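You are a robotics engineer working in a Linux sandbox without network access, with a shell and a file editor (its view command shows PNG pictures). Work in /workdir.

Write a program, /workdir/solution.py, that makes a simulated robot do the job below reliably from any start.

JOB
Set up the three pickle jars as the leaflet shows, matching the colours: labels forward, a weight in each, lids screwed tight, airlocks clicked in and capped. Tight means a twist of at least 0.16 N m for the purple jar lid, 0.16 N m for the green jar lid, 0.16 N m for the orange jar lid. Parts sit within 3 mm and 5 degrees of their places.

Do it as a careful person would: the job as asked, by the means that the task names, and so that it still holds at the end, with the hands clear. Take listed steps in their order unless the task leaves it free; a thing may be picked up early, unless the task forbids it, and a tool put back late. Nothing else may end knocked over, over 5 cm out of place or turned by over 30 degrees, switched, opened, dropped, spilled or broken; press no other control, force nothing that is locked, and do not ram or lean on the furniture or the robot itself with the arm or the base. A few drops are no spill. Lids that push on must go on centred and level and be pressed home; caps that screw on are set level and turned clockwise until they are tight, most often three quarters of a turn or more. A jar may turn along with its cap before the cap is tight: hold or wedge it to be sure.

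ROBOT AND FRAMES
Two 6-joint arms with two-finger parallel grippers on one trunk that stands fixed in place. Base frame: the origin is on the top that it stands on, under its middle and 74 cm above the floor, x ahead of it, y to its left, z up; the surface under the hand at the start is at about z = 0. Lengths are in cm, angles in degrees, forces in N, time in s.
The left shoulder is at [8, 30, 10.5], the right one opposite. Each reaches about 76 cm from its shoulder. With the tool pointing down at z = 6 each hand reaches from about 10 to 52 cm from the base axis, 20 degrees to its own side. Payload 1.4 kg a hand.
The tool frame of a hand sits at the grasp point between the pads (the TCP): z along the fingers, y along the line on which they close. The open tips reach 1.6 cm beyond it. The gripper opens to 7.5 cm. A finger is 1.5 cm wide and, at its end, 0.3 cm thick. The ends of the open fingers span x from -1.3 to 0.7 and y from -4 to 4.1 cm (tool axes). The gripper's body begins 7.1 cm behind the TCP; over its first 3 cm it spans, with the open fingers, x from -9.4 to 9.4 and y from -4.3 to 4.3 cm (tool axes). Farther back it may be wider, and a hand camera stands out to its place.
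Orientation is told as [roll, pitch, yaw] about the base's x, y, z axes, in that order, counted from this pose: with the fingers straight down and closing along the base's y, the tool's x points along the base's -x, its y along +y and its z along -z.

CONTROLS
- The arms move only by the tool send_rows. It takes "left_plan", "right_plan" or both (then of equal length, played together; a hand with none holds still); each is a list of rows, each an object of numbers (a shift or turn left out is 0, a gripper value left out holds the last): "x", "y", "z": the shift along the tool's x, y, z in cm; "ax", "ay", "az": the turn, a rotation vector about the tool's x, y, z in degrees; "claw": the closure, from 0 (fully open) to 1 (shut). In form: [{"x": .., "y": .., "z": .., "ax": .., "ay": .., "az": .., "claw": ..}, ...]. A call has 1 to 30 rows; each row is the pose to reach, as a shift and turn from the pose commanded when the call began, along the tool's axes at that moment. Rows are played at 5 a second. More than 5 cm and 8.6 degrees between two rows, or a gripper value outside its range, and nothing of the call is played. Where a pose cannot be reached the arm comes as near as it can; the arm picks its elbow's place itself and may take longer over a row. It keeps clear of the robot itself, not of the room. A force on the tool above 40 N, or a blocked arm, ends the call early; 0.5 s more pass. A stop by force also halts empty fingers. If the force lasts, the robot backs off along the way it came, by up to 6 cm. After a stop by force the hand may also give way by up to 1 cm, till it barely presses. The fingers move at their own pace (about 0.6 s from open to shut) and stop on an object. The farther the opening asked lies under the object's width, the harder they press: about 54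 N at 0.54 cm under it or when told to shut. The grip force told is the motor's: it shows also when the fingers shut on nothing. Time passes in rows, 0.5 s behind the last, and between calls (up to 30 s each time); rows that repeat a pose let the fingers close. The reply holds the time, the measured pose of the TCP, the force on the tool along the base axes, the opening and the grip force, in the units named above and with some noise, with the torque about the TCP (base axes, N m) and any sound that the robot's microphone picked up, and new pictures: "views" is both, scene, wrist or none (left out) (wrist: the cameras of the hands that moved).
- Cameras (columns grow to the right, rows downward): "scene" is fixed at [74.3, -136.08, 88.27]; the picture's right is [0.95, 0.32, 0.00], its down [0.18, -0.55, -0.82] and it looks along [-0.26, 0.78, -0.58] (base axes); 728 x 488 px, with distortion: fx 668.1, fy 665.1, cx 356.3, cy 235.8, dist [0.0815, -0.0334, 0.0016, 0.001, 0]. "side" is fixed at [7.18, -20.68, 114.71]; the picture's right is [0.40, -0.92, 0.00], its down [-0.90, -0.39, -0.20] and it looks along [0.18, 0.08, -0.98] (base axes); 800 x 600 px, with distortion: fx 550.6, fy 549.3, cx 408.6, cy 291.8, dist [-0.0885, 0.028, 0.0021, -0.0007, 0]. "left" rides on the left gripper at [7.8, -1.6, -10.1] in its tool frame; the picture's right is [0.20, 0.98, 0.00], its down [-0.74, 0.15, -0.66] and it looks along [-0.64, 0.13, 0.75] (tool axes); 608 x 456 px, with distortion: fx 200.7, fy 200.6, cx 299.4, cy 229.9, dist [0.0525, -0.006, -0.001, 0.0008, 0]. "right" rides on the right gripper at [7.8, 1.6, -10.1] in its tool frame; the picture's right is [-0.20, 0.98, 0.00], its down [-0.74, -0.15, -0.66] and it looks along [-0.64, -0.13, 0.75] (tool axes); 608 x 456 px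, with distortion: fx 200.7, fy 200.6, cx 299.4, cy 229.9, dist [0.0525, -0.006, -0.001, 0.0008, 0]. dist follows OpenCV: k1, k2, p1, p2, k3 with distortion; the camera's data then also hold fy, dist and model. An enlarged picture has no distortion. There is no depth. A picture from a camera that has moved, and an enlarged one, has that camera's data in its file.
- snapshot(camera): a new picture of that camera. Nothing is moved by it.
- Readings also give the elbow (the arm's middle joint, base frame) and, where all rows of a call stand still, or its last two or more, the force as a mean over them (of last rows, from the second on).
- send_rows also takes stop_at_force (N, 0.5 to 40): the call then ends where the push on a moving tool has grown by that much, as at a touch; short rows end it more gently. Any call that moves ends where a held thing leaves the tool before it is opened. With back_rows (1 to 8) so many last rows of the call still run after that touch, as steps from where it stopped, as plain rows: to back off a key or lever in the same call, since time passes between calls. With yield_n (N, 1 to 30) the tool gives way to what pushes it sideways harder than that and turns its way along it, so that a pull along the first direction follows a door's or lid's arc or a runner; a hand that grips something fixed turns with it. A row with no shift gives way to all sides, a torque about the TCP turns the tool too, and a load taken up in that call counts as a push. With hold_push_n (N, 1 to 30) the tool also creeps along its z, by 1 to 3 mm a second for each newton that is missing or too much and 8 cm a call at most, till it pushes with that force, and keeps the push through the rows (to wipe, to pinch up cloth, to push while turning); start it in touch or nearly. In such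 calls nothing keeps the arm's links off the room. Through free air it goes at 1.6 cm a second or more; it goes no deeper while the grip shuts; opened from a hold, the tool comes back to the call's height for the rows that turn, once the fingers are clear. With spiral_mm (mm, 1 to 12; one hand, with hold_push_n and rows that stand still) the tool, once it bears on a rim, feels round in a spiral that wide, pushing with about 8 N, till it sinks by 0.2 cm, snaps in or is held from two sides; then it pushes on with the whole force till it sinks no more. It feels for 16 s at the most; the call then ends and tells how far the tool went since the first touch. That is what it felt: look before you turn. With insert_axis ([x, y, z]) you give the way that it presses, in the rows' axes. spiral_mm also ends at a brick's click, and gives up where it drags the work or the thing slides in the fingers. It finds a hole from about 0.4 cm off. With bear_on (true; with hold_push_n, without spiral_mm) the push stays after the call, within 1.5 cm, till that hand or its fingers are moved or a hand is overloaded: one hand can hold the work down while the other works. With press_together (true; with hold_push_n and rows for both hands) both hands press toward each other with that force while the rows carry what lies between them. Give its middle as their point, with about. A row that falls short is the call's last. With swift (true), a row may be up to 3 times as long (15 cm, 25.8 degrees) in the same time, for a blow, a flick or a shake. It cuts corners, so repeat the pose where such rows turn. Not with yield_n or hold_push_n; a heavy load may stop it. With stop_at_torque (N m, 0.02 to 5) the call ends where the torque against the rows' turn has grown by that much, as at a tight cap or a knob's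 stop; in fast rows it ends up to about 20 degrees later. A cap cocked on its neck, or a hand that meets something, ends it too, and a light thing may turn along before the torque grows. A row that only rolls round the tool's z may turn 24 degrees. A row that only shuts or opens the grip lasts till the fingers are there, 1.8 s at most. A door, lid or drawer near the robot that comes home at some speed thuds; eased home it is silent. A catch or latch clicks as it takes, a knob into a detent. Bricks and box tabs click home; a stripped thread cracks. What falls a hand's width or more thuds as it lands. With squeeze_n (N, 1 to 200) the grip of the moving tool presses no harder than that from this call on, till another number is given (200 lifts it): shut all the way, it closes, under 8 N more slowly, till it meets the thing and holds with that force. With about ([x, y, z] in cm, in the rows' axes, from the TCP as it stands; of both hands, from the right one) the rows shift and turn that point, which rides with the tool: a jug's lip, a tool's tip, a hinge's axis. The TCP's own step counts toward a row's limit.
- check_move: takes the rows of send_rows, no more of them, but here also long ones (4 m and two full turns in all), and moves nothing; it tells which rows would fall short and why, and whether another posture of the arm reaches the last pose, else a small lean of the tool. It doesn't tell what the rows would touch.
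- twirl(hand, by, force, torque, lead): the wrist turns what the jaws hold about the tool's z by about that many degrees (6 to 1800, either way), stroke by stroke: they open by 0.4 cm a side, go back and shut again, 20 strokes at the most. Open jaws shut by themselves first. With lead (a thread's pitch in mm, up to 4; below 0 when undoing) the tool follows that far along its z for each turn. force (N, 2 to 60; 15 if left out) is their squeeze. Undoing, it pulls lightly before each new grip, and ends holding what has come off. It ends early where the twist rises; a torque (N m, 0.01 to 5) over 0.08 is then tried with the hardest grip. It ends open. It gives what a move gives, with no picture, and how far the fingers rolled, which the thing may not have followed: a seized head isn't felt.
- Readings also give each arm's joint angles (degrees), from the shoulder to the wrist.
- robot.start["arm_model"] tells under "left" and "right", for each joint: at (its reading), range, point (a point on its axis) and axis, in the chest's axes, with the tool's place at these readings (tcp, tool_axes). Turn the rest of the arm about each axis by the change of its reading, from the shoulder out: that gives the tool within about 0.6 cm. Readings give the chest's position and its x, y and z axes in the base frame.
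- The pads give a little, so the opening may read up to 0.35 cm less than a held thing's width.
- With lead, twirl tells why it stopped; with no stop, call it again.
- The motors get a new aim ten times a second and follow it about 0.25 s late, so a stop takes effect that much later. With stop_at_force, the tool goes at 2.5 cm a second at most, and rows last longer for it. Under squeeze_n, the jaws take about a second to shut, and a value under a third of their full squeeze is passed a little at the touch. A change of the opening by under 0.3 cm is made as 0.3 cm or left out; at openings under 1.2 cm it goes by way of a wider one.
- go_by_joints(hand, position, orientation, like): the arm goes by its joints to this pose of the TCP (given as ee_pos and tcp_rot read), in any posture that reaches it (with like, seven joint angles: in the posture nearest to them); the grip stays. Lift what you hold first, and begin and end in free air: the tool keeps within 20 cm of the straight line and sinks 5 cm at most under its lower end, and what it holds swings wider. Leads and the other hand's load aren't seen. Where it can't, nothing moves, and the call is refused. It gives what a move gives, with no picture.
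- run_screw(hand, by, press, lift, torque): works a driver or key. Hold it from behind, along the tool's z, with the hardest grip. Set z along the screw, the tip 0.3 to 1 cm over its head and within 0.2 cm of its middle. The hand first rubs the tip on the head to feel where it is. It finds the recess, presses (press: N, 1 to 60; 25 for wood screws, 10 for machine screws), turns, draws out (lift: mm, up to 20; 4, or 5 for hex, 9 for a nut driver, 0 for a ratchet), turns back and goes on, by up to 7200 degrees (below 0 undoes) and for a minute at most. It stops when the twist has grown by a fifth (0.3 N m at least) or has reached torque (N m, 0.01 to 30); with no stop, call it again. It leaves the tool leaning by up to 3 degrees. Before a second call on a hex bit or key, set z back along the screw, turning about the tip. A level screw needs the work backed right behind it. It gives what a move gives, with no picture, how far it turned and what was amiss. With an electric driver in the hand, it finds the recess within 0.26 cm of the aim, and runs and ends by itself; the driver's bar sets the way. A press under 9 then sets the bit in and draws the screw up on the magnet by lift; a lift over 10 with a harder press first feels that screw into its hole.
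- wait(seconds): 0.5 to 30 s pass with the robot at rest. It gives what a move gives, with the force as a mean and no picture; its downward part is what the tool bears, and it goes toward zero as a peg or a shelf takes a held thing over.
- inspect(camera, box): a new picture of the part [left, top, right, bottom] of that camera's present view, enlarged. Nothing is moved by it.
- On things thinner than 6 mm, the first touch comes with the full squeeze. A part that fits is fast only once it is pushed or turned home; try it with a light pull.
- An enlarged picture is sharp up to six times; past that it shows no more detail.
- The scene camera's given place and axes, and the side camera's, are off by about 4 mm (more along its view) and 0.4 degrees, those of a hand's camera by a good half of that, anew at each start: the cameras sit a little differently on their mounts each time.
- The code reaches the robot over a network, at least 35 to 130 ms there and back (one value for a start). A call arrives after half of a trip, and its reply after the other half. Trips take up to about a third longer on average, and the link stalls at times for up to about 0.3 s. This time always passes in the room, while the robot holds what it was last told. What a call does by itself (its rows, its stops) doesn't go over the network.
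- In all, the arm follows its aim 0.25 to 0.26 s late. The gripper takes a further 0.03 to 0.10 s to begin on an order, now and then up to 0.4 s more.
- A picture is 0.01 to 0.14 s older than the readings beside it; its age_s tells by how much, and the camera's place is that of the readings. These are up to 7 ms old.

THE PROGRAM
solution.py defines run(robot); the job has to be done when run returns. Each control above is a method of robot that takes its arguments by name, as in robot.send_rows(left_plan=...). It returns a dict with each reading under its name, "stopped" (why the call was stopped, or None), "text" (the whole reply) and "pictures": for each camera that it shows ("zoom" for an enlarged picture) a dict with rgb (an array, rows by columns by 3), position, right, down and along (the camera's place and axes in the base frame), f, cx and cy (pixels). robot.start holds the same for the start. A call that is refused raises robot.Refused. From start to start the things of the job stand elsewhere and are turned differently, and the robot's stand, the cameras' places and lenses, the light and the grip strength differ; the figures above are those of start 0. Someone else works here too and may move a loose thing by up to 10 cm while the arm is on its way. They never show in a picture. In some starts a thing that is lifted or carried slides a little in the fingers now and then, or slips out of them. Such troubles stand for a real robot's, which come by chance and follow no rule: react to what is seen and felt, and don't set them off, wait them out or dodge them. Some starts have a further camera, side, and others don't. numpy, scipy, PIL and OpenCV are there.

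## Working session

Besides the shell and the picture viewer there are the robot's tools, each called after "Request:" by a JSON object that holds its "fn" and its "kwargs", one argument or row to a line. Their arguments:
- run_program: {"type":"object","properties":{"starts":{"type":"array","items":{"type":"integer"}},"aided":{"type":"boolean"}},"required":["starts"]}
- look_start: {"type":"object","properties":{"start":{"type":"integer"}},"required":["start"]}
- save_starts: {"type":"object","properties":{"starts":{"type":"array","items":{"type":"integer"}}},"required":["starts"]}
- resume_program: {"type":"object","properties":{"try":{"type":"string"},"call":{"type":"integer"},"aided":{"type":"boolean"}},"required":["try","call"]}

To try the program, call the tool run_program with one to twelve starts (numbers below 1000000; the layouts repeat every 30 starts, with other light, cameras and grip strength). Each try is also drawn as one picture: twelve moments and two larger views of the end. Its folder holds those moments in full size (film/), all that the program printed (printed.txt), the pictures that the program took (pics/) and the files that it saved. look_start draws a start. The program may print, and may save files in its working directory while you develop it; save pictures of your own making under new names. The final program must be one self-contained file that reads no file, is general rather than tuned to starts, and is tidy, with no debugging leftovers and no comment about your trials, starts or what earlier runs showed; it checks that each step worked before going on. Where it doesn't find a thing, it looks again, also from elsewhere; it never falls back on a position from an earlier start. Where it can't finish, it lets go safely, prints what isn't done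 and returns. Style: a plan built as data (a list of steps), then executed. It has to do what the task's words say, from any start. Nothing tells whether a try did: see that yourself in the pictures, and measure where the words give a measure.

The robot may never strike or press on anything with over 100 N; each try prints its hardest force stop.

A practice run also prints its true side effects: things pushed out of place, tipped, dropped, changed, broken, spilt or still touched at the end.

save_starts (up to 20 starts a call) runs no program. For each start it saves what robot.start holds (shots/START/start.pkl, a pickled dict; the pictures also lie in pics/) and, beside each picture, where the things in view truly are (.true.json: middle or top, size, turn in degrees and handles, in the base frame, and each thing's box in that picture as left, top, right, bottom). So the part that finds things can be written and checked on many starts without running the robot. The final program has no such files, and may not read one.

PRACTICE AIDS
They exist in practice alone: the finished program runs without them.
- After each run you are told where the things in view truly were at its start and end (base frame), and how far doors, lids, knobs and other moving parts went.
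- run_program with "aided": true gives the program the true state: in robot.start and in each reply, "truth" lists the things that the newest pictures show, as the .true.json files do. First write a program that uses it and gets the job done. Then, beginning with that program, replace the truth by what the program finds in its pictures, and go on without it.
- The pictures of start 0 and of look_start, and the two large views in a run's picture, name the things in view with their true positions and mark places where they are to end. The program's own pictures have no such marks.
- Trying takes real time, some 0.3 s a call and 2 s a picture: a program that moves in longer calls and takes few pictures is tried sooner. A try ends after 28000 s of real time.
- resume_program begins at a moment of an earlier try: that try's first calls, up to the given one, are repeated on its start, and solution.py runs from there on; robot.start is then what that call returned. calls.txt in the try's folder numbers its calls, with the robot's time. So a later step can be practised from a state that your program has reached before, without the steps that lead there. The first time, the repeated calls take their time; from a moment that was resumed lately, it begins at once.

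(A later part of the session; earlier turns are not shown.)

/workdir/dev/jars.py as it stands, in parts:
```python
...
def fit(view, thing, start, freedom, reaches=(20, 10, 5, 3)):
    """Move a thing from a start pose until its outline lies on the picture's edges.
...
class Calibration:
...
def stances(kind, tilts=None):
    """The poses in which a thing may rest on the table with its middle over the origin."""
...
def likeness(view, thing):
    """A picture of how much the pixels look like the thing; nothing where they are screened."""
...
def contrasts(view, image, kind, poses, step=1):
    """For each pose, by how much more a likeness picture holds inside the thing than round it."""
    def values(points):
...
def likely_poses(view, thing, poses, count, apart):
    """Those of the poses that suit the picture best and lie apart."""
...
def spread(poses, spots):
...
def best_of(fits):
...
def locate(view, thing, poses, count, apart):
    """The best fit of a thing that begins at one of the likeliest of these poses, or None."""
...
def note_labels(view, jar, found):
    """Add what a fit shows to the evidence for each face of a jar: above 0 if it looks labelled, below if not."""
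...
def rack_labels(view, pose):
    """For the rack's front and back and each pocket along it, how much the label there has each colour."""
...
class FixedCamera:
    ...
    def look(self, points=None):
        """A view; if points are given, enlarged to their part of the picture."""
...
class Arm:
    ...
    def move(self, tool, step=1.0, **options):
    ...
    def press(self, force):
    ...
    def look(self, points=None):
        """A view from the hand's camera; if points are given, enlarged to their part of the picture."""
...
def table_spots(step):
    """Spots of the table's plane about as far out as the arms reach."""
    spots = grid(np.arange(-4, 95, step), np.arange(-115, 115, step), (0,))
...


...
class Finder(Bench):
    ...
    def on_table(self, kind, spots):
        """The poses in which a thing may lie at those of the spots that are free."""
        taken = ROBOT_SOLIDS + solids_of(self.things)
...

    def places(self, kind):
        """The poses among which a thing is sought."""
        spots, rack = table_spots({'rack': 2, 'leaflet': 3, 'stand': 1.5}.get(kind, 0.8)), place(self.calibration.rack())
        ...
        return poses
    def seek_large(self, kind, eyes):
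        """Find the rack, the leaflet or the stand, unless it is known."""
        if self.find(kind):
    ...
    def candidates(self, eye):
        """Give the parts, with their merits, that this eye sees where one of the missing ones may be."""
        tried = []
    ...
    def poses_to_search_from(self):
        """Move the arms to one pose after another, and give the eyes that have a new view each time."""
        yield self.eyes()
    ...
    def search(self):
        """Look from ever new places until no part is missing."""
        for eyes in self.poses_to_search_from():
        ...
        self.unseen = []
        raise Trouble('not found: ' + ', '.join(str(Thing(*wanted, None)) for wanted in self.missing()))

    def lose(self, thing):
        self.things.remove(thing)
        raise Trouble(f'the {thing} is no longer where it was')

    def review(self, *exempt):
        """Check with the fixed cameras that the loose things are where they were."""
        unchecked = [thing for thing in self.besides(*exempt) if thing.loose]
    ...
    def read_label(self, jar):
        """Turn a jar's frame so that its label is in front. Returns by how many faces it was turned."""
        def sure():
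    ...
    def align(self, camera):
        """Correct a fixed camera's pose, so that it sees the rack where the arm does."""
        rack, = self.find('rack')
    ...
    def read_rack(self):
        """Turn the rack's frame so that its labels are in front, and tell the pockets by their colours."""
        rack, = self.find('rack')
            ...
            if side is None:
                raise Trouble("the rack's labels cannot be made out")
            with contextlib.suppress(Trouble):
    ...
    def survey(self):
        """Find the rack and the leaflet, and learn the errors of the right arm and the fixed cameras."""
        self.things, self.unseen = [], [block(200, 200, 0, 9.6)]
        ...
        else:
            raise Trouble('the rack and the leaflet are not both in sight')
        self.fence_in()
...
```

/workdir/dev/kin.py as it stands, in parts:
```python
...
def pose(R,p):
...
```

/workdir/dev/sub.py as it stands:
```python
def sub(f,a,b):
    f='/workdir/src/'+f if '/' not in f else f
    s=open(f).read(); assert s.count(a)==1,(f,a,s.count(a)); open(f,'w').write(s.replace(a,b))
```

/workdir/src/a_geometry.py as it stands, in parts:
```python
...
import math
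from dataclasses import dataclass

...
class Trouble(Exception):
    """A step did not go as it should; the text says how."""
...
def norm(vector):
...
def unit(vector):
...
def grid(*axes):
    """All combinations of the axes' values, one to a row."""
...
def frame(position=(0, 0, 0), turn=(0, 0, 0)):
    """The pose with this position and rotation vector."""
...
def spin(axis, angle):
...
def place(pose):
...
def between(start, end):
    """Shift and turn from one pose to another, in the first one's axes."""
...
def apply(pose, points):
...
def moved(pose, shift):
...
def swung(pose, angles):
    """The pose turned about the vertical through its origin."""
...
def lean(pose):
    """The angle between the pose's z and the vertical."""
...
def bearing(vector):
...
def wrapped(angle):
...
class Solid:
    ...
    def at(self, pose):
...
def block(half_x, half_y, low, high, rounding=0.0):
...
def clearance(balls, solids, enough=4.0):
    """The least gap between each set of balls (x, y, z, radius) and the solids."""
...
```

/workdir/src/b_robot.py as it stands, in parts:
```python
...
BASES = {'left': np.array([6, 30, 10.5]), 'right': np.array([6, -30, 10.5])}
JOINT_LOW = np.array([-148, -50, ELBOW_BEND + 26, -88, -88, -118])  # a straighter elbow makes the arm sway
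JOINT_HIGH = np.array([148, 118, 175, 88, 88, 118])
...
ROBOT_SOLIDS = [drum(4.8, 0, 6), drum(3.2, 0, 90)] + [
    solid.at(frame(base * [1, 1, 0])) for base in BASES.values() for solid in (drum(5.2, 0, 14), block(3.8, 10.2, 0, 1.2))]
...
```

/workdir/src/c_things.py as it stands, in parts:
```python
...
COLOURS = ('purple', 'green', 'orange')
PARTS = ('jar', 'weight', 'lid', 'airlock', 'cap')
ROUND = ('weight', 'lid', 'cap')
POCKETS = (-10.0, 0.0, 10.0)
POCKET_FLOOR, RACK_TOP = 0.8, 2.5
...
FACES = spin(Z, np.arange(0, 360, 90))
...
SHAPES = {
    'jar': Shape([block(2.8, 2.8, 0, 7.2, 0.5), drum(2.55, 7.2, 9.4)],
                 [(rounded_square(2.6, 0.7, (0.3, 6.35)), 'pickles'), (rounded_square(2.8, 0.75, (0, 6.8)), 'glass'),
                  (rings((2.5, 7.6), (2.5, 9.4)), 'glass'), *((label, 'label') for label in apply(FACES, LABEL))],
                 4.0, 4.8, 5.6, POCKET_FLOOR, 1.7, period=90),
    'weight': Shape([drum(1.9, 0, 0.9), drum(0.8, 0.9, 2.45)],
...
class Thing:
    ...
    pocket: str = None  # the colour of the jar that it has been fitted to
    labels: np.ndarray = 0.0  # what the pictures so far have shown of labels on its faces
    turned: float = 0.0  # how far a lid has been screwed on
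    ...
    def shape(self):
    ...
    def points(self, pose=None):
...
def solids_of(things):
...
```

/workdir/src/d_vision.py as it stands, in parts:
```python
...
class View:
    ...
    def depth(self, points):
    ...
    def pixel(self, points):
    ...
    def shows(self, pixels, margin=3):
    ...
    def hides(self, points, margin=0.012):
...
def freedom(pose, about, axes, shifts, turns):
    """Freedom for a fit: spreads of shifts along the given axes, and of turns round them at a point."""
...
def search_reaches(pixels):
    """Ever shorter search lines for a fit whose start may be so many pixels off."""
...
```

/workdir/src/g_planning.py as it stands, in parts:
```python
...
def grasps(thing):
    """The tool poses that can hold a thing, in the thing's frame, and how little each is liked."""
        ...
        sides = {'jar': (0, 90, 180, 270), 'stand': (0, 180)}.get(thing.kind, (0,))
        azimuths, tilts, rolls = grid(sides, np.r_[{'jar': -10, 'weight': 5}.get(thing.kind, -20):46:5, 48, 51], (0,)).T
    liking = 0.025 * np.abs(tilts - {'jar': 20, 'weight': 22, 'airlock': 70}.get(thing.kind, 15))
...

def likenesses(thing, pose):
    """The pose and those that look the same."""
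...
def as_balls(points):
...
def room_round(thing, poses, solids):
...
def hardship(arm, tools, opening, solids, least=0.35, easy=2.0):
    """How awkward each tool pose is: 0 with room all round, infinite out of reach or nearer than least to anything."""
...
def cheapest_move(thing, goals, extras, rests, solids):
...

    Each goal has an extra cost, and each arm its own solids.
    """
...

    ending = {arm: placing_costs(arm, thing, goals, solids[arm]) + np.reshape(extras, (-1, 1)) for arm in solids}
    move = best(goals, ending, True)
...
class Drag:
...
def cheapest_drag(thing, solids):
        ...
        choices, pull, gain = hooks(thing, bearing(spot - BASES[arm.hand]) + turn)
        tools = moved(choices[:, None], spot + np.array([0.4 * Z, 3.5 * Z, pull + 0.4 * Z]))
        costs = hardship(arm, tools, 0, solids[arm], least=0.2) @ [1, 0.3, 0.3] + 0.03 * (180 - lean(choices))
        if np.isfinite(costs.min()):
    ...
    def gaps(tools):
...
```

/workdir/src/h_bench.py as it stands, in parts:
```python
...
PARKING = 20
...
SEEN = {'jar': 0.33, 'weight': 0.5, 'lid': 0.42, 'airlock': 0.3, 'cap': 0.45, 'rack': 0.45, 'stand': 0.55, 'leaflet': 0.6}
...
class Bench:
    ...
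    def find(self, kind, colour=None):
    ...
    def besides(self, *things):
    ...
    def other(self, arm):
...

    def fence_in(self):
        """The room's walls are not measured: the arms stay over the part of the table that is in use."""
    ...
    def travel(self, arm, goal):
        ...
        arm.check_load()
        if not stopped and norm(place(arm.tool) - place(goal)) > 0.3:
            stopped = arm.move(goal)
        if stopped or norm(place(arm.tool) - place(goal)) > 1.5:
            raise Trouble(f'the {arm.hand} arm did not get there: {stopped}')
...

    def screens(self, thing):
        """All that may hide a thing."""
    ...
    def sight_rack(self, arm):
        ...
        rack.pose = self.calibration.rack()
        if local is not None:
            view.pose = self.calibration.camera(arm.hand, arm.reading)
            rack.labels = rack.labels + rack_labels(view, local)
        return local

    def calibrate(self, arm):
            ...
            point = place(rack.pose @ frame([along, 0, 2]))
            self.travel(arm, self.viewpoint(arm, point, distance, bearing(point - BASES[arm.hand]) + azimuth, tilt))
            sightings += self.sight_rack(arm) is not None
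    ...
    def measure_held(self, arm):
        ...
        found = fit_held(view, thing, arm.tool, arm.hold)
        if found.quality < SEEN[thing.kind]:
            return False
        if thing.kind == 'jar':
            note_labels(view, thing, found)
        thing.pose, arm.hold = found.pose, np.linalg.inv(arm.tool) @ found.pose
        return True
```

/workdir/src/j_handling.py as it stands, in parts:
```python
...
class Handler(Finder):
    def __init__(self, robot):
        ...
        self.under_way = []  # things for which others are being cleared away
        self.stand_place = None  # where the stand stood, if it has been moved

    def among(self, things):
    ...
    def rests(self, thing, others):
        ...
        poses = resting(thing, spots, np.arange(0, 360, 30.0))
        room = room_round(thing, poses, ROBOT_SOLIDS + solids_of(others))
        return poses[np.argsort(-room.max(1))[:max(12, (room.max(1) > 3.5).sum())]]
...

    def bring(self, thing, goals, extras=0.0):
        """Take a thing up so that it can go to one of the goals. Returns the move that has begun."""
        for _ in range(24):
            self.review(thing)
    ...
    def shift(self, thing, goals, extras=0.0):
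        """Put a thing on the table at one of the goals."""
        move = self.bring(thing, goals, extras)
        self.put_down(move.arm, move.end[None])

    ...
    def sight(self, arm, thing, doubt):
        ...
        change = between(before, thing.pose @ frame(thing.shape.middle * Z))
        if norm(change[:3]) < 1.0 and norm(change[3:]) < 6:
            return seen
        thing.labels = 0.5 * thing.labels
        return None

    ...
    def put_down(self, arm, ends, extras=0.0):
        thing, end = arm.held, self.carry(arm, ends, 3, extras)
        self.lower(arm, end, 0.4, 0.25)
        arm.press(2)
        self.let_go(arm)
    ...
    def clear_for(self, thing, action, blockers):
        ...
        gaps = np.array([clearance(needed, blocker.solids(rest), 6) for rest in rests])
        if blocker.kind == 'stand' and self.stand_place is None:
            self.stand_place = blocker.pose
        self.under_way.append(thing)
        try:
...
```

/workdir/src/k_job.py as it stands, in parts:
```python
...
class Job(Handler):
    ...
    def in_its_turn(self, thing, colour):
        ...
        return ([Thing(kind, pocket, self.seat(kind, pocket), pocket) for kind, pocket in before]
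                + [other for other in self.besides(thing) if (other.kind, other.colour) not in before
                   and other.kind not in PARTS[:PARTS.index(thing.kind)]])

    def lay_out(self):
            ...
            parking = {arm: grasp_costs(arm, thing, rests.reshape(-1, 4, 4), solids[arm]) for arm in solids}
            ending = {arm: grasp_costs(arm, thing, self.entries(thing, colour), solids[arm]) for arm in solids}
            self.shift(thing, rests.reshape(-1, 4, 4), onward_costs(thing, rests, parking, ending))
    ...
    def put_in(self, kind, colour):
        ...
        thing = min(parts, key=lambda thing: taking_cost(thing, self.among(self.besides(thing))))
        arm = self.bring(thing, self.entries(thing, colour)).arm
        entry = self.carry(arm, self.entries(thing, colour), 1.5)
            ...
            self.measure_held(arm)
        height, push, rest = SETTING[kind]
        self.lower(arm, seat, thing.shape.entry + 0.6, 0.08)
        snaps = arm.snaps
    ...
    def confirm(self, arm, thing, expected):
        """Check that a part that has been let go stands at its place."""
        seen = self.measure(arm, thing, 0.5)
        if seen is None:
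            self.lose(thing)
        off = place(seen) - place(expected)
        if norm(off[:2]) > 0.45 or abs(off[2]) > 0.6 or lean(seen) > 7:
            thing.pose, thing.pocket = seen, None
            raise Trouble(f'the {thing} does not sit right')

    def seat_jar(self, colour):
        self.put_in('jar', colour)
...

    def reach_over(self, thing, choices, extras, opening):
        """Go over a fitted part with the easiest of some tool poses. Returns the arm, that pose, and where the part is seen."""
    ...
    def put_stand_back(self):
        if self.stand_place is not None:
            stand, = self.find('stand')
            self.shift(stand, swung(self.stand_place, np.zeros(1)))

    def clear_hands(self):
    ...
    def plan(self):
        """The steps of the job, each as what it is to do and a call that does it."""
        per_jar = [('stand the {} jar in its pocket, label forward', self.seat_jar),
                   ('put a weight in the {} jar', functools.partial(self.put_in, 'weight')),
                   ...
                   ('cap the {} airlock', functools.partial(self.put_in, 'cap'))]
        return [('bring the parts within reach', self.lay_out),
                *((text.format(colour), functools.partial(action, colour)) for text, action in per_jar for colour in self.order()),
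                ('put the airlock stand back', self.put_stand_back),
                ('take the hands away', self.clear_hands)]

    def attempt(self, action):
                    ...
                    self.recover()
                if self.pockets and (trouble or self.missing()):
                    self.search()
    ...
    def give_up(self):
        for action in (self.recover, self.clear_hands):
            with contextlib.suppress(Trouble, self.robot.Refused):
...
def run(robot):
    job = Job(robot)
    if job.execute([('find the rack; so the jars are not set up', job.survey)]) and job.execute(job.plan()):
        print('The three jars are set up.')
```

```bash
cd /workdir/dev && python - <<'EOF'
from sub import sub
sub('b_robot.py','ELBOW_BEND + 26','ELBOW_BEND + 16')
# planning
sub('g_planning.py',"""np.r_[{'jar': -10, 'weight': 5}.get(thing.kind, -20):46:5, 48, 51]""","""np.r_[{'jar': 10, 'weight': 5}.get(thing.kind, -20):46:5, 48, 51]""")
sub('g_planning.py','''def likenesses(thing, pose):''','''def blindness(thing):
    """The extra cost of each grasp for fitting a part: in the hand, a jar is measured by its label."""
    return 12 * (grasps(thing)[0][:, 1, 0] > -0.3) * (thing.kind == 'jar')


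def likenesses(thing, pose):''')
sub('g_planning.py','''    Each goal has an extra cost, and each arm its own solids.''','''    There are extra costs by goal and grasp, and each arm has its own solids.''')
sub('g_planning.py',"+ np.reshape(extras, (-1, 1)) for arm in solids}","+ extras for arm in solids}")
sub('g_planning.py','''        tools = moved(choices[:, None], spot + np.array([0.4 * Z, 3.5 * Z, pull + 0.4 * Z]))
        costs = hardship(arm, tools, 0, solids[arm], least=0.2) @ [1, 0.3, 0.3] + 0.03 * (180 - lean(choices))''','''        tools = moved(choices[:, None], spot + np.array([0.4 * Z, 3.5 * Z, pull / 2 + 0.4 * Z, pull + 0.4 * Z]))
        raised = [solid.at(frame(0.8 * Z)) for solid in solids[arm]]
        costs = hardship(arm, tools, 0, raised, least=0.2) @ [1, 0.3, 0.15, 0.15] + 0.03 * (180 - lean(choices))''')
# bench
sub('h_bench.py','''        if not stopped and norm(place(arm.tool) - place(goal)) > 0.3:
            stopped = arm.move(goal)
''','''        for tolerance in (0.3, 1.0):
            if not stopped and norm(place(arm.tool) - place(goal)) > tolerance:
                stopped = arm.move(goal)
''')
sub('h_bench.py','''        if found.quality < SEEN[thing.kind]:
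            return False
        if thing.kind == 'jar':
            note_labels(view, thing, found)
        thing.pose, arm.hold''','''        if found.quality < SEEN[thing.kind]:
            return False
        if thing.kind == 'jar':
            note_labels(view, thing, found)
            if max(found.by_piece[-4:]) < 0.5:
                return False
        thing.pose, arm.hold''')
sub('h_bench.py','''    def fence_in(self):''','''    def arm_for(self, point):
        """The arm that best takes a look at a point."""
        return min(self.arms.values(), key=lambda arm: norm(point - BASES[arm.hand]) + 25 * (not arm.calibrated))

    def fence_in(self):''')
sub('h_bench.py','''    def screens(self, thing):''','''    def face(self, arm, point, distance, azimuth=None, tilt=30):
        """Bring an arm's camera to a view of a point, by default from the side of the arm's base."""
        azimuth = bearing(point - BASES[arm.hand]) if azimuth is None else azimuth
        self.travel(arm, self.viewpoint(arm, point, distance, azimuth, tilt))

    def screens(self, thing):''')
sub('h_bench.py','''            self.travel(arm, self.viewpoint(arm, point, distance, bearing(point - BASES[arm.hand]) + azimuth, tilt))''','''            self.face(arm, point, distance, bearing(point - BASES[arm.hand]) + azimuth, tilt)''')
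sub('h_bench.py','''        if local is not None:
            view.pose = self.calibration.camera(arm.hand, arm.reading)
            rack.labels = rack.labels + rack_labels(view, local)
        return local''','''        return local''')
sub('c_things.py',"# what the pictures so far have shown of labels on its faces","# what the pictures so far have shown of a label on each of a jar's faces")
EOF
cat > /workdir/src/i_finder.py <<'EOF'


# ---------------------------------------------------------------- finding the things

# A weight may pass for a cap, but no cap for a weight; so the weight is tried first.
WANTED = [(kind, colour) for kind in ('lid', 'airlock', 'jar') for colour in COLOURS] + 3 * [('weight', None), ('cap', None)]
# The piece that tells a part from others of its colour, and how well it and the whole have to fit.
TELLING = {'jar': (0, 0.33), 'weight': (1, 0.42), 'lid': (2, 0.45), 'airlock': (2, 0.42), 'cap': (1, 0.48)}


def table_spots(step):
    """Spots of the table's plane about as far out as the arms reach."""
    spots = grid(np.arange(-4, 95, step), np.arange(-115, 115, step), (0,))
    return spots[np.min([norm(spots - base) for base in BASES.values()], 0) < 88]


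def spots_round(middle, reach, step):
    return middle * [1, 1, 0] + grid(*2 * [np.arange(-reach, reach + 0.01, step)], (0,))


class Finder(Bench):
    def __init__(self, robot):
        super().__init__(robot)
        self.cameras = [FixedCamera(robot, name) for name in ('side', 'scene') if name in robot.start['pictures']]
        self.pockets = {}  # each colour's x along the rack
        self.homes = []  # the stand as it was first seen, if it has been
        self.let_downs = []  # things that were not there when the hand came for them

    def missing(self):
        return list(collections.Counter(WANTED) - collections.Counter((thing.kind, thing.colour) for thing in self.things))

    def seat(self, kind, colour):
        return self.calibration.rack() @ frame([self.pockets[colour], 0, SHAPES[kind].seat])

    def fitted(self, kind, colour):
        return next((thing for thing in self.find(kind) if thing.pocket == colour), None)

    def on_table(self, kind, spots):
        """The poses in which a thing may lie at those of the spots that are free."""
        taken = ROBOT_SOLIDS + solids_of(self.things)
        return spread(stances(kind), spots[clearance(as_balls(spots[:, None] + Z), taken, 2.0) > 0.8])

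    def places(self, kind):
        """The poses among which a thing is sought."""
        spots, rack = table_spots({'rack': 2, 'leaflet': 3, 'stand': 1.5}.get(kind, 0.8)), place(self.calibration.rack())
        if kind == 'rack':
            return spread(stances(kind), spots[(spots[:, 0] > 10) & (norm(spots) < 80)])
        poses = self.on_table(kind, spots[norm(spots - rack) < 70])
        if kind == 'leaflet':
            return poses[(norm(place(poses) - rack) > 20) & ((unit(place(poses) - rack) * poses[:, :3, 1]).sum(1) > 0.75)]
        return poses

    def seek_large(self, kind, eyes):
        """Find the rack, the leaflet or the stand, unless it is known."""
        if self.find(kind):
            return
        thing = Thing(kind, None, np.eye(4))
        fits = [locate(self.view(eye, thing), thing, self.places(kind), 8, 5 if kind == 'leaflet' else 3) for eye in eyes]
        found = best_of(found for found in fits if found and found.quality > SEEN[kind] + 0.1 and found.in_sight > 0.45)
        if not found:
            return
        thing.pose = found.pose
        self.things.append(thing)
        if kind == 'rack':
            self.calibration.state[-3:] = *place(thing.pose)[:2], bearing(thing.pose[:3, 0])
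        elif kind == 'stand':
            self.homes = self.homes or [Thing(kind, None, thing.pose)]
            thing.pose = swung(thing.pose, 180 * (thing.pose[:3, 0] @ self.homes[0].pose[:3, 0] < 0))

    def identify(self, eye, colour, spot):
        """Enlarge a spot. Returns the part of this colour (None: white) that it shows most likely, and the merit of that."""
        view = self.view(eye, Thing('cap', None, frame(spot)), spot + grid((-4.5, 4.5), (-4.5, 4.5), (0, 9 if colour else 2)))
        choices = [(None, -1)]
        for kind in dict.fromkeys(kind for kind, wanted in WANTED if wanted == colour):
            thing, (piece, least) = Thing(kind, colour, frame(spot)), TELLING[kind]
            found = locate(view, thing, self.poses_near(kind, spot), 3 if kind in ROUND else 6, 1.0)
            if found and found.in_sight > 0.45:
                thing.pose = found.pose
                if kind == 'jar':
                    note_labels(view, thing, found)
                doubts = sum(old.kind == kind and norm(old.middle - thing.middle) < 2 for old in self.let_downs)
                choices.append((thing, (found.quality + found.by_piece[piece]) / 2 - least - 0.06 * doubts))
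                if choices[-1][1] > 0.05:
                    break
        return max(choices, key=lambda choice: choice[1])

    def pocket_spots(self):
        """The middles of the pockets that are thought to be empty."""
        spots = apply(self.calibration.rack(), np.outer(POCKETS, X))
        return [spot for spot in spots if all(norm((thing.middle - spot)[:2]) > 2.5 for thing in self.things if thing.kind in PARTS)]

    def poses_near(self, kind, spot):
        """The poses in which a part may rest near a spot: on the table, or in the pocket there."""
        for pocket in self.pocket_spots():
            if norm(pocket - spot) < 2.5:
                poses = stances(kind, (0, 25, 50, 180) if kind == 'airlock' else None)
                return spread(poses, spots_round(pocket, 0.5 if kind == 'jar' else 2.5, 0.5) + POCKET_FLOOR * Z)
        return self.on_table(kind, spots_round(spot, 4, 0.4))

    def candidates(self, eye):
        """Give the parts, with their merits, that this eye sees where one of the missing ones may be."""
        tried = []
        for kind, colour in self.missing():
            if (kind, colour) not in self.missing():
                continue
            sought = Thing(kind, colour, np.eye(4))
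            view = self.view(eye, sought)
            if colour is None:
                view.screens += [thing.points() for thing in self.find('rack') + self.find('stand')]
            poses = likely_poses(view, sought, self.places(kind), 4 if colour else 10, 5)
            for spot in [place(pose @ frame(sought.shape.middle * Z)) * [1, 1, 0] for pose in poses] + self.pocket_spots():
                if (kind, colour) in self.missing() and not any(old == colour and norm(at - spot) < 2.5 for old, at in tried):
                    tried.append((colour, spot))
                    yield self.identify(eye, colour, spot)

    def is_new(self, thing):
        """Whether a part is one of the missing ones, and at a free place."""
        others = solids_of(self.besides(*self.find('rack')))
        return (thing.kind, thing.colour) in self.missing() and clearance(as_balls(thing.middle), others) > 0.5

    def seek_parts(self, eyes, checked):
        """Find those of the missing parts that these eyes see; go closer to doubtful ones at spots not checked yet."""
        doubtful = []
        for eye in eyes:
            for thing, merit in self.candidates(eye):
                if merit > 0.12 and self.is_new(thing):
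                    self.things.append(thing)
                elif merit > -0.1:
                    doubtful.append((thing, merit))
        for thing, merit in sorted(doubtful, key=lambda choice: -choice[1]):
            spot = thing.middle * [1, 1, 0]
            if self.is_new(thing) and all(norm(spot - old) > 2.5 for old in checked):
                checked.append(spot)
                self.allow_for_missing()
                with contextlib.suppress(Trouble):
                    arm = self.arm_for(spot)
                    self.engage(arm)
                    self.face(arm, thing.middle, 14)
                    thing, merit = self.identify(arm, thing.colour, spot)
                if merit > 0 and self.is_new(thing):
                    self.things.append(thing)

    def allow_for_missing(self):
        """Keep the arms above the parts that may be anywhere."""
        height = max(({'jar': 9.6, 'airlock': 7.6}.get(kind, 2.5) for kind, _ in self.missing()), default=0)
        self.unseen = [block(200, 200, 0, height)] if height else []

    def eyes(self):
        return self.cameras + [arm for arm in self.arms.values() if arm.calibrated]

    def poses_to_search_from(self):
        """Move the arms to one pose after another, and give the eyes that have a new view each time."""
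        yield self.eyes()
        for hand, outward in itertools.product(('right', 'left'), (60, -20, PARKING)):
            with contextlib.suppress(Trouble):
                self.rise(self.arms[hand])
                self.park(self.arms[hand], outward)
                yield self.eyes()
        for arm in (self.arms['right'], self.arms['left']):
            for distance, heading in itertools.product((45, 22, 65), range(-60, 91, 30)):
                spot = BASES[arm.hand] * [1, 1, 0] + distance * spin(Z, heading if arm.hand == 'right' else -heading)[:3, 0]
                if clearance(as_balls(spot + Z), self.walls + solids_of(self.find('leaflet'))) > 3:
                    with contextlib.suppress(Trouble):
                        self.engage(arm)
                        self.face(arm, spot, 22, tilt=10)
                        yield [arm]

    def search(self):
        """Look from ever new places until no part is missing."""
        checked = []
        for eyes in self.poses_to_search_from():
            self.seek_large('stand', eyes)
            self.seek_parts(eyes, checked)
            self.allow_for_missing()
            if not self.missing():
                return self.fence_in()
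        self.unseen = []
        raise Trouble('not found: ' + ', '.join(str(Thing(*wanted, None)) for wanted in self.missing()))

    def lose(self, thing):
        self.things.remove(thing)
        raise Trouble(f'the {thing} is no longer where it was')

    def review(self, *exempt):
        """Check with the fixed cameras that the loose things are where they were."""
        unchecked = [thing for thing in self.besides(*exempt) if thing.loose]
        for camera in self.cameras:
            view = camera.look() if unchecked else None
            for thing in unchecked[:]:
                view.screens = self.screens(thing)
                if view.shows(view.pixel(thing.points())).all() and view.hides(thing.points()).mean() < 0.1:
                    poses = spread(thing.pose[None], spots_round(0 * Z, 0.8, 0.4))
                    if contrasts(view, likeness(view, thing), thing.kind, poses).max() > 0.2:
                        unchecked.remove(thing)
                    elif all(self.measure(eye, thing) is None for eye in self.cameras):
                        self.lose(thing)

    def read_label(self, jar):
        """Turn a jar's frame so that its label is in front."""
        def sure():
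            return np.ptp(np.sort(jar.labels)[-2:]) > 0.6

        for camera in self.cameras:
            if not sure():
                self.measure(camera, jar, 0.5)
        arm = self.arm_for(jar.middle)
        azimuths = bearing(jar.pose[:3, 1]) + 90 * np.arange(4)
        for face in np.argsort(np.abs(wrapped(azimuths - bearing(jar.middle - BASES[arm.hand])))):
            if not sure() and jar.labels[face] > -0.7:
                with contextlib.suppress(Trouble):
                    self.engage(arm)
                    self.face(arm, jar.middle, 10, azimuths[face], 25)
                    self.measure(arm, jar)
        face = np.argmax(jar.labels)
        jar.pose, jar.labels = jar.pose @ FACES[face], np.roll(jar.labels, -face)

    def align(self, camera):
        """Correct a fixed camera's pose, so that it sees the rack where the arm does."""
        rack, = self.find('rack')
        view = self.view(camera, rack, rack.points() + 3 * np.sign(rack.points() - rack.middle))
        leeway = freedom(rack.pose, place(camera.pose), camera.pose[:3, :3], [0.6, 0.6, 0.7], [0.4] * 3)
        found = fit(view, rack, rack.pose, leeway, search_reaches(3 * view.focal[0] / view.depth(rack.middle)))
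        if found.quality > SEEN['rack'] and found.in_sight > 0.3:
            camera.pose = rack.pose @ np.linalg.inv(found.pose) @ camera.pose

    def read_rack(self):
        """Turn the rack's frame so that its labels are in front, and tell the pockets by their colours."""
        rack, = self.find('rack')
        arm, labels = self.arms['right'], np.zeros((2, 3, 3))
        nearer = 180 * ((rack.middle - BASES[arm.hand]) @ rack.pose[:3, 1] < 0)
        for along, side in itertools.product((0, -8, 8), (nearer, nearer + 180)):
            with contextlib.suppress(Trouble):
                self.face(arm, place(rack.pose @ spin(Z, side) @ frame([along, -4.5, 1])), 12, bearing(rack.pose[:3, 1]) + side)
                seen = self.sight_rack(arm)
                labels += rack_labels(self.view(arm, rack), rack.pose if seen is None else seen)
            (best, face, order), (second, *_), *_ = sorted(
                ((labels[face, range(3), order].sum(), face, order)
                 for face in range(2) for order in itertools.permutations(range(3))), reverse=True)
            if best > second + 0.2:
                self.calibration.state[-1] += 180 * face
                rack.pose = self.calibration.rack()
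                self.pockets = {COLOURS[colour]: x for colour, x in zip(order, POCKETS)}
                return
        raise Trouble("the rack's labels cannot be made out")

    def survey(self):
        """Find the rack and the leaflet, and learn the errors of the right arm and the fixed cameras."""
        self.things, self.unseen = [], [block(200, 200, 0, 9.6)]
        for outward in (None, PARKING, 50, -20):
            for arm in self.arms.values() if outward else ():
                with contextlib.suppress(Trouble):
                    self.park(arm, outward)
            self.seek_large('rack', self.cameras)
            if self.find('rack'):
                self.seek_large('leaflet', self.cameras)
                self.seek_large('leaflet', self.arms.values())
            if self.find('leaflet'):
                break
        else:
            raise Trouble('the rack and the leaflet are not both in sight')
        self.fence_in()
        self.park(self.arms['left'])
        self.calibrate(self.arms['right'])
        self.park(self.arms['right'])
        for camera in self.cameras:
            self.align(camera)
EOF
python - <<'EOF'
from sub import sub
sub('c_things.py','import','import') if 0 else None
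sub('a_geometry.py','from dataclasses import dataclass','from dataclasses import dataclass, field')
sub('c_things.py',"labels: np.ndarray = 0.0  # what the pictures so far have shown of a label on each of a jar's faces","labels: np.ndarray = field(default_factory=lambda: np.zeros(4))  # the evidence for a label on each of a jar's faces")
f='j_handling.py'
sub(f,'''        self.stand_place = None  # where the stand stood, if it has been moved
''','')
sub(f,"room = room_round(thing, poses, ROBOT_SOLIDS + solids_of(others))","room = room_round(thing, poses, ROBOT_SOLIDS + solids_of(others + self.homes))")
sub(f,"move = self.bring(thing, goals, extras)\n","move = self.bring(thing, goals, np.reshape(extras, (-1, 1)))\n")
sub(f,"def bring(self, thing, goals, extras=0.0):","def bring(self, thing, goals, extras):")
sub(f,"for _ in range(24):","for _ in range(30):")
sub(f,'''        if norm(change[:3]) < 1.0 and norm(change[3:]) < 6:
            return seen
        thing.labels = 0.5 * thing.labels
        return None''','''        if norm(change[:3]) < 1.0 and norm(change[3:]) < 6:
            return None if thing.labels.argmax() else seen
        thing.labels = 0.5 * thing.labels
        return None''')
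sub(f,'''        self.lower(arm, end, 0.4, 0.25)
        arm.press(2)''','''        self.lower(arm, end, 0.7, 0.25)
        arm.press(2)''')
sub(f,'''        if blocker.kind == 'stand' and self.stand_place is None:
            self.stand_place = blocker.pose
''','''        if blocker.kind == 'stand':
            gaps[rests[:, :3, 0] @ self.homes[0].pose[:3, 0] < 0.2] = 0
''')
f='k_job.py'
sub(f,'''                + [other for other in self.besides(thing) if (other.kind, other.colour) not in before
                   and other.kind not in PARTS[:PARTS.index(thing.kind)]])''','''                + [other for other in self.besides(thing) if (other.kind, other.colour) not in before
                   and other.kind not in ('stand', *PARTS[:PARTS.index(thing.kind)])] + self.homes)''')
sub(f,"self.entries(thing, colour), solids[arm]) for arm in solids}","self.entries(thing, colour), solids[arm]) + blindness(thing) for arm in solids}")
sub(f,"arm = self.bring(thing, self.entries(thing, colour)).arm","arm = self.bring(thing, self.entries(thing, colour), blindness(thing)).arm")
sub(f,'''        height, push, rest = SETTING[kind]
''','''        if thing.labels.argmax():
            raise Trouble(f'the label of the {thing} is not in front')
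        height, push, rest = SETTING[kind]
''')
s=open('/workdir/src/k_job.py').read(); a=s.index('    def seat_jar'); b=s.index('    def reach_over'); open('/workdir/src/k_job.py','w').write(s[:a]+s[b:])
sub(f,"label forward', self.seat_jar)","label forward', functools.partial(self.put_in, 'jar'))")
sub(f,'''        """Check that a part that has been let go stands at its place."""
        seen = self.measure(arm, thing, 0.5)
        if seen is None:
            self.lose(thing)
''','''        """Check that a part that has been let go stands at its place."""
        seen = self.measure(arm, thing, 0.5)
        for turn in (0, 50, -50):
            if seen is None:
                self.face(arm, thing.middle, 8, bearing(thing.middle - BASES[arm.hand]) + turn)
                seen, expected = self.measure(arm, thing, 0.5), thing.pose
        if seen is None:
            self.lose(thing)
''')
sub(f,'''        if self.stand_place is not None:
            stand, = self.find('stand')
            self.shift(stand, swung(self.stand_place, np.zeros(1)))
''','''        """Put the airlock stand back, if it has been set aside or pushed."""
        for home in self.homes:
            self.clear_hands()
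            for stand in self.find('stand'):
                if all(self.measure(camera, stand) is None for camera in self.cameras):
                    self.things.remove(stand)
            for eyes in self.poses_to_search_from():
                self.seek_large('stand', eyes)
                if self.find('stand'):
                    break
            else:
                raise Trouble('the airlock stand is not in sight')
            stand, = self.find('stand')
            change = between(home.pose, stand.pose)
            if norm(change[:3]) > 3 or norm(change[3:]) > 18:
                self.shift(stand, home.pose[None])
''')
sub(f,'''        return [('bring the parts within reach', self.lay_out),
''','''        return [('bring the parts within reach', self.lay_out),
                ('put the airlock stand back', self.put_stand_back),
''')
sub(f,'''                ('put the airlock stand back', self.put_stand_back),
                ('take the hands away\'''','''                ('see that the airlock stand is at its place', self.put_stand_back),
                ('take the hands away\'''')
sub(f,"if self.pockets and (trouble or self.missing()):","if self.arms['right'].calibrated and (trouble or self.missing()):")
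sub(f,"for action in (self.recover, self.clear_hands):","for action in (self.recover, self.put_stand_back, self.clear_hands):")
sub(f,"if job.execute([('find the rack; so the jars are not set up', job.survey)]) and job.execute(job.plan()):","""looking = [('find the rack', job.survey), ("read the rack's labels", job.read_rack)]
    if job.execute(looking) and job.execute(job.plan()):""")
sub(f,'''        print('The three jars are set up.')''','''        print('The three jars are set up.')
    else:
        print('The job is not finished.')''')
EOF
sed -n 60,100p /workdir/src/k_job.py >/dev/null; ./build.sh && python -c "import jars"
```

```text
(no output)
```

```bash
cd /workdir && wc -l src/*.py dev/full.py dev/mockjob.py dev/mock.py && cat src/k_job.py
```

```text
   167 src/a_geometry.py
   110 src/b_robot.py
   107 src/c_things.py
   289 src/d_vision.py
   149 src/e_finding.py
   180 src/f_arm.py
   278 src/g_planning.py
   185 src/h_bench.py
   266 src/i_finder.py
   188 src/j_handling.py
   241 src/k_job.py
    69 dev/full.py
    71 dev/mockjob.py
    32 dev/mock.py
  2332 total
# ---------------------------------------------------------------- the job

# How each part is set on its seat: how high over it the hand stops, the push that follows, and how high it then rests.
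SETTING = {'jar': (0.5, 3, 0), 'weight': (0.4, 1.5, 0), 'lid': (1.1, 3, 0.8), 'airlock': (0.25, 0, 0.15), 'cap': (0.15, 3, 0)}
TWIST = 0.3  # N m; well over the 0.16 that count as tight
THREAD = 700  # about how far a lid turns from resting on its thread to tight
ATTEMPTS = 8


class Job(Handler):
    def entries(self, thing, colour):
        """The poses from which a part goes into its seat."""
        return likenesses(thing, moved(self.seat(thing.kind, colour), (thing.shape.entry + 0.5) * Z))

    def order(self):
        """The pockets, beginning with the one that the others would stand in front of."""
        return sorted(COLOURS, key=lambda colour: -min(norm(place(self.seat('jar', colour)) - base) for base in BASES.values()))

    def in_its_turn(self, thing, colour):
        """The other things as they will stand when a part's turn comes."""
        turns = list(itertools.product(PARTS, self.order()))
        before = turns[:turns.index((thing.kind, colour))]
        return ([Thing(kind, pocket, self.seat(kind, pocket), pocket) for kind, pocket in before]
                + [other for other in self.besides(thing) if (other.kind, other.colour) not in before
                   and other.kind not in ('stand', *PARTS[:PARTS.index(thing.kind)])] + self.homes)

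    def lay_out(self):
        """Fetch the parts that would be hard to reach once the jars stand in the rack."""
        for thing in sorted((thing for thing in self.things if thing.kind in PARTS and thing.loose),
                            key=lambda thing: min(norm(thing.middle - base) for base in BASES.values())):
            colour = thing.colour or self.order()[-1]
            solids = self.among(self.in_its_turn(thing, colour))
            if taking_cost(thing, solids) < 5:
                continue
            rests = self.rests(thing, self.besides(thing))
            parking = {arm: grasp_costs(arm, thing, rests.reshape(-1, 4, 4), solids[arm]) for arm in solids}
            ending = {arm: grasp_costs(arm, thing, self.entries(thing, colour), solids[arm]) + blindness(thing) for arm in solids}
            self.shift(thing, rests.reshape(-1, 4, 4), onward_costs(thing, rests, parking, ending))

    def aim(self, arm, kind, colour):
        """A seat as the arm has to aim at it from here."""
        rack = self.sight_rack(arm)
        seat = self.seat(kind, colour) if rack is None else rack @ frame([self.pockets[colour], 0, SHAPES[kind].seat])
        if kind in ('airlock', 'cap'):
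            lid = self.measure(arm, self.fitted('lid', colour), 0.4)
            if lid is not None:
                seat[:3, 3] = place(lid) + (SHAPES[kind].seat - SHAPES['lid'].seat) * Z
        return seat

    def put_in(self, kind, colour):
        """Set a part on its seat, unless it is there."""
        if self.fitted(kind, colour):
            return
        parts = [thing for thing in self.find(kind) if thing.loose and thing.colour in (None, colour)]
        thing = min(parts, key=lambda thing: taking_cost(thing, self.among(self.besides(thing))))
        arm = self.bring(thing, self.entries(thing, colour), blindness(thing)).arm
        entry = self.carry(arm, self.entries(thing, colour), 1.5)
        for tolerance in (0.15, 0.06):
            seat = self.aim(arm, kind, colour)
            seat = swung(seat, bearing(entry[:3, 0]) - bearing(self.seat(kind, colour)[:3, 0]))
            self.lower(arm, seat, thing.shape.entry + 0.6, tolerance)
            self.measure_held(arm)
        if thing.labels.argmax():
            raise Trouble(f'the label of the {thing} is not in front')
        height, push, rest = SETTING[kind]
        self.lower(arm, seat, thing.shape.entry + 0.6, 0.08)
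        snaps = arm.snaps
        self.lower(arm, seat, height, 0.2)
        if push:
            arm.press(push)
        self.let_go(arm)
        thing.pose, thing.pocket, thing.clicked = moved(self.seat(kind, colour), rest * Z), colour, arm.snaps > snaps
        self.confirm(arm, thing, moved(seat, rest * Z))

    def confirm(self, arm, thing, expected):
        """Check that a part that has been let go stands at its place."""
        seen = self.measure(arm, thing, 0.5)
        for turn in (0, 50, -50):
            if seen is None:
                self.face(arm, thing.middle, 8, bearing(thing.middle - BASES[arm.hand]) + turn)
                seen, expected = self.measure(arm, thing, 0.5), thing.pose
        if seen is None:
            self.lose(thing)
        off = place(seen) - place(expected)
        if norm(off[:2]) > 0.45 or abs(off[2]) > 0.6 or lean(seen) > 7:
            thing.pose, thing.pocket = seen, None
            raise Trouble(f'the {thing} does not sit right')

    def reach_over(self, thing, choices, extras, opening):
        """Go over a fitted part with the easiest of some tool poses. Returns the arm, that pose, and where the part is seen."""
        solids = self.among(self.besides(thing))
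        costs = {arm: extras + hardship(arm, choices, opening, solids[arm]) + 3 * (not arm.calibrated) for arm in solids}
        arm = min(costs, key=lambda arm: costs[arm].min())
        if not np.isfinite(costs[arm].min()):
            raise Trouble(f'the {thing} is out of reach')
        tool = choices[costs[arm].argmin()]
        self.engage(arm)
        arm.set_opening(opening)
        self.travel(arm, moved(tool, 3 * Z))
        seen = self.measure(arm, thing, 0.5)
        if seen is None:
            arm.shunned.append(tool)
            self.lose(thing)
        return arm, tool, seen

    def stroke(self, arm, lid, point):
        """The tool poses of the longest clockwise turn about a point on the lid."""
        azimuths = bearing(point - BASES[arm.hand]) + np.arange(60, -61, -5)
        strokes = []
        for tilt in (20, 25, 15, 30, 35, 40, 45):
            tools = frame(point) @ facing(azimuths, tilt) @ frame(-Z)
            easy = hardship(arm, tools, FULLY_OPEN, self.solids(arm, self.besides(lid))) < 3
            strokes += [tools[list(run)] for fine, run in itertools.groupby(range(len(tools)), easy.__getitem__) if fine]
        longest = max(strokes, key=lambda tools: min(len(tools), 19), default=())
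        if len(longest) < 5:
            raise Trouble(f'there is no room to turn the {lid}')
        return longest

    def screw_lid(self, colour):
        """Turn the lid stroke by stroke until it resists twice at the start of a stroke."""
        self.put_in('lid', colour)
        lid = self.fitted('lid', colour)
        azimuths, tilts = grid(AZIMUTHS, (20, 30, 40)).T
        grip = lid.shape.grip_z * Z
        arm, _, seen = self.reach_over(lid, frame(place(lid.pose) + grip) @ facing(azimuths, tilts) @ frame(-Z), tilts / 20, FULLY_OPEN)
        point, first, stops = place(seen) + grip, lid.turned, 0
        tools = self.stroke(arm, lid, point)
        self.travel(arm, moved(tools[0], 3 * Z))
        while stops < 2:
            if lid.turned > first + 2 * THREAD:
                raise Trouble(f'the {lid} does not get tight')
            sunk = SETTING['lid'][2] * (min(lid.turned, THREAD) - min(first, THREAD)) / THREAD
            arm.settle(moved(tools[0], -sunk * Z), 0.15)
            if not arm.grip(lid, 30):
                raise Trouble(f'the fingers did not close on the {lid}')
            start = arm.tool
            turns = turned(start, np.outer(-5 * np.arange(1, len(tools)), Z), point)
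            stopped = arm.follow(turns, stop_at_torque=TWIST, **arm.pushing(3))
            angle = norm(between(start, arm.tool)[3:])
            lid.turned += angle
            stops = stops + 1 if stopped and angle < 20 else 0
            arm.set_opening(7.2)
            if stops < 2:
                arm.follow(np.array([*turns[:int(angle / 5)][::-1], start]))
        arm.withdraw(RISE['lid'] * Z)
        lid.pose = self.seat('lid', colour)
        self.confirm(arm, lid, self.aim(arm, 'lid', colour))

    def click_airlock(self, colour):
        """Set the airlock into its grommet, take it anew from above and press it home."""
        self.put_in('airlock', colour)
        airlock = self.fitted('airlock', colour)
        if airlock.clicked:
            return
        azimuths, tilts = grid(AZIMUTHS, (10, 20, 30, 40)).T
        choices = frame(place(airlock.pose) + 5.6 * Z) @ facing(azimuths, tilts) @ frame(-Z)
        arm, tool, seen = self.reach_over(airlock, choices, np.abs(tilts - 15) / 15, OPENING['airlock'])
        arm.settle(moved(tool, place(seen @ frame(5.6 * Z)) - place(airlock.pose) - 5.6 * Z), 0.1)
        if not arm.grip(airlock, 200):
            raise Trouble(f'the fingers did not close on the {airlock}')
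        snaps = arm.snaps
        arm.bear_down(32)
        airlock.clicked = arm.snaps > snaps
        arm.set_opening(OPENING['airlock'])
        arm.withdraw(3 * Z)
        if not airlock.clicked:
            raise Trouble(f'the {airlock} has not clicked')
        airlock.pose = self.seat('airlock', colour)

    def put_stand_back(self):
        """Put the airlock stand back, if it has been set aside or pushed."""
        for home in self.homes:
            self.clear_hands()
            for stand in self.find('stand'):
                if all(self.measure(camera, stand) is None for camera in self.cameras):
                    self.things.remove(stand)
            for eyes in self.poses_to_search_from():
                self.seek_large('stand', eyes)
                if self.find('stand'):
                    break
            else:
                raise Trouble('the airlock stand is not in sight')
            stand, = self.find('stand')
            change = between(home.pose, stand.pose)
            if norm(change[:3]) > 3 or norm(change[3:]) > 18:
                self.shift(stand, home.pose[None])

    def clear_hands(self):
        for arm in self.arms.values():
            self.park(arm)

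    def plan(self):
        """The steps of the job, each as what it is to do and a call that does it."""
        per_jar = [('stand the {} jar in its pocket, label forward', functools.partial(self.put_in, 'jar')),
                   ('put a weight in the {} jar', functools.partial(self.put_in, 'weight')),
                   ('screw the {} lid on', self.screw_lid),
                   ('click the {} airlock in', self.click_airlock),
                   ('cap the {} airlock', functools.partial(self.put_in, 'cap'))]
        return [('bring the parts within reach', self.lay_out),
                ('put the airlock stand back', self.put_stand_back),
                *((text.format(colour), functools.partial(action, colour)) for text, action in per_jar for colour in self.order()),
                ('see that the airlock stand is at its place', self.put_stand_back),
                ('take the hands away', self.clear_hands)]

    def attempt(self, action):
        """Do a step, anew after any trouble. Returns the last trouble if it stays undone."""
        trouble = None
        for _ in range(ATTEMPTS):
            try:
                if trouble:
                    self.recover()
                if self.arms['right'].calibrated and (trouble or self.missing()):
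                    self.search()
                return action()
            except (Trouble, self.robot.Refused) as error:
                trouble = error
        return trouble

    def execute(self, steps):
        """Do the steps in their order. True if all are done."""
        for index, (_, action) in enumerate(steps):
            trouble = self.attempt(action)
            if trouble:
                self.give_up()
                print(f'Stopped, because {trouble}. Not done:', *(text for text, _ in steps[index:]), sep='\n- ')
                return False
        return True

    def give_up(self):
        for action in (self.recover, self.put_stand_back, self.clear_hands):
            with contextlib.suppress(Trouble, self.robot.Refused):
                action()


def run(robot):
    job = Job(robot)
    looking = [('find the rack', job.survey), ("read the rack's labels", job.read_rack)]
    if job.execute(looking) and job.execute(job.plan()):
        print('The three jars are set up.')
    else:
        print('The job is not finished.')
```

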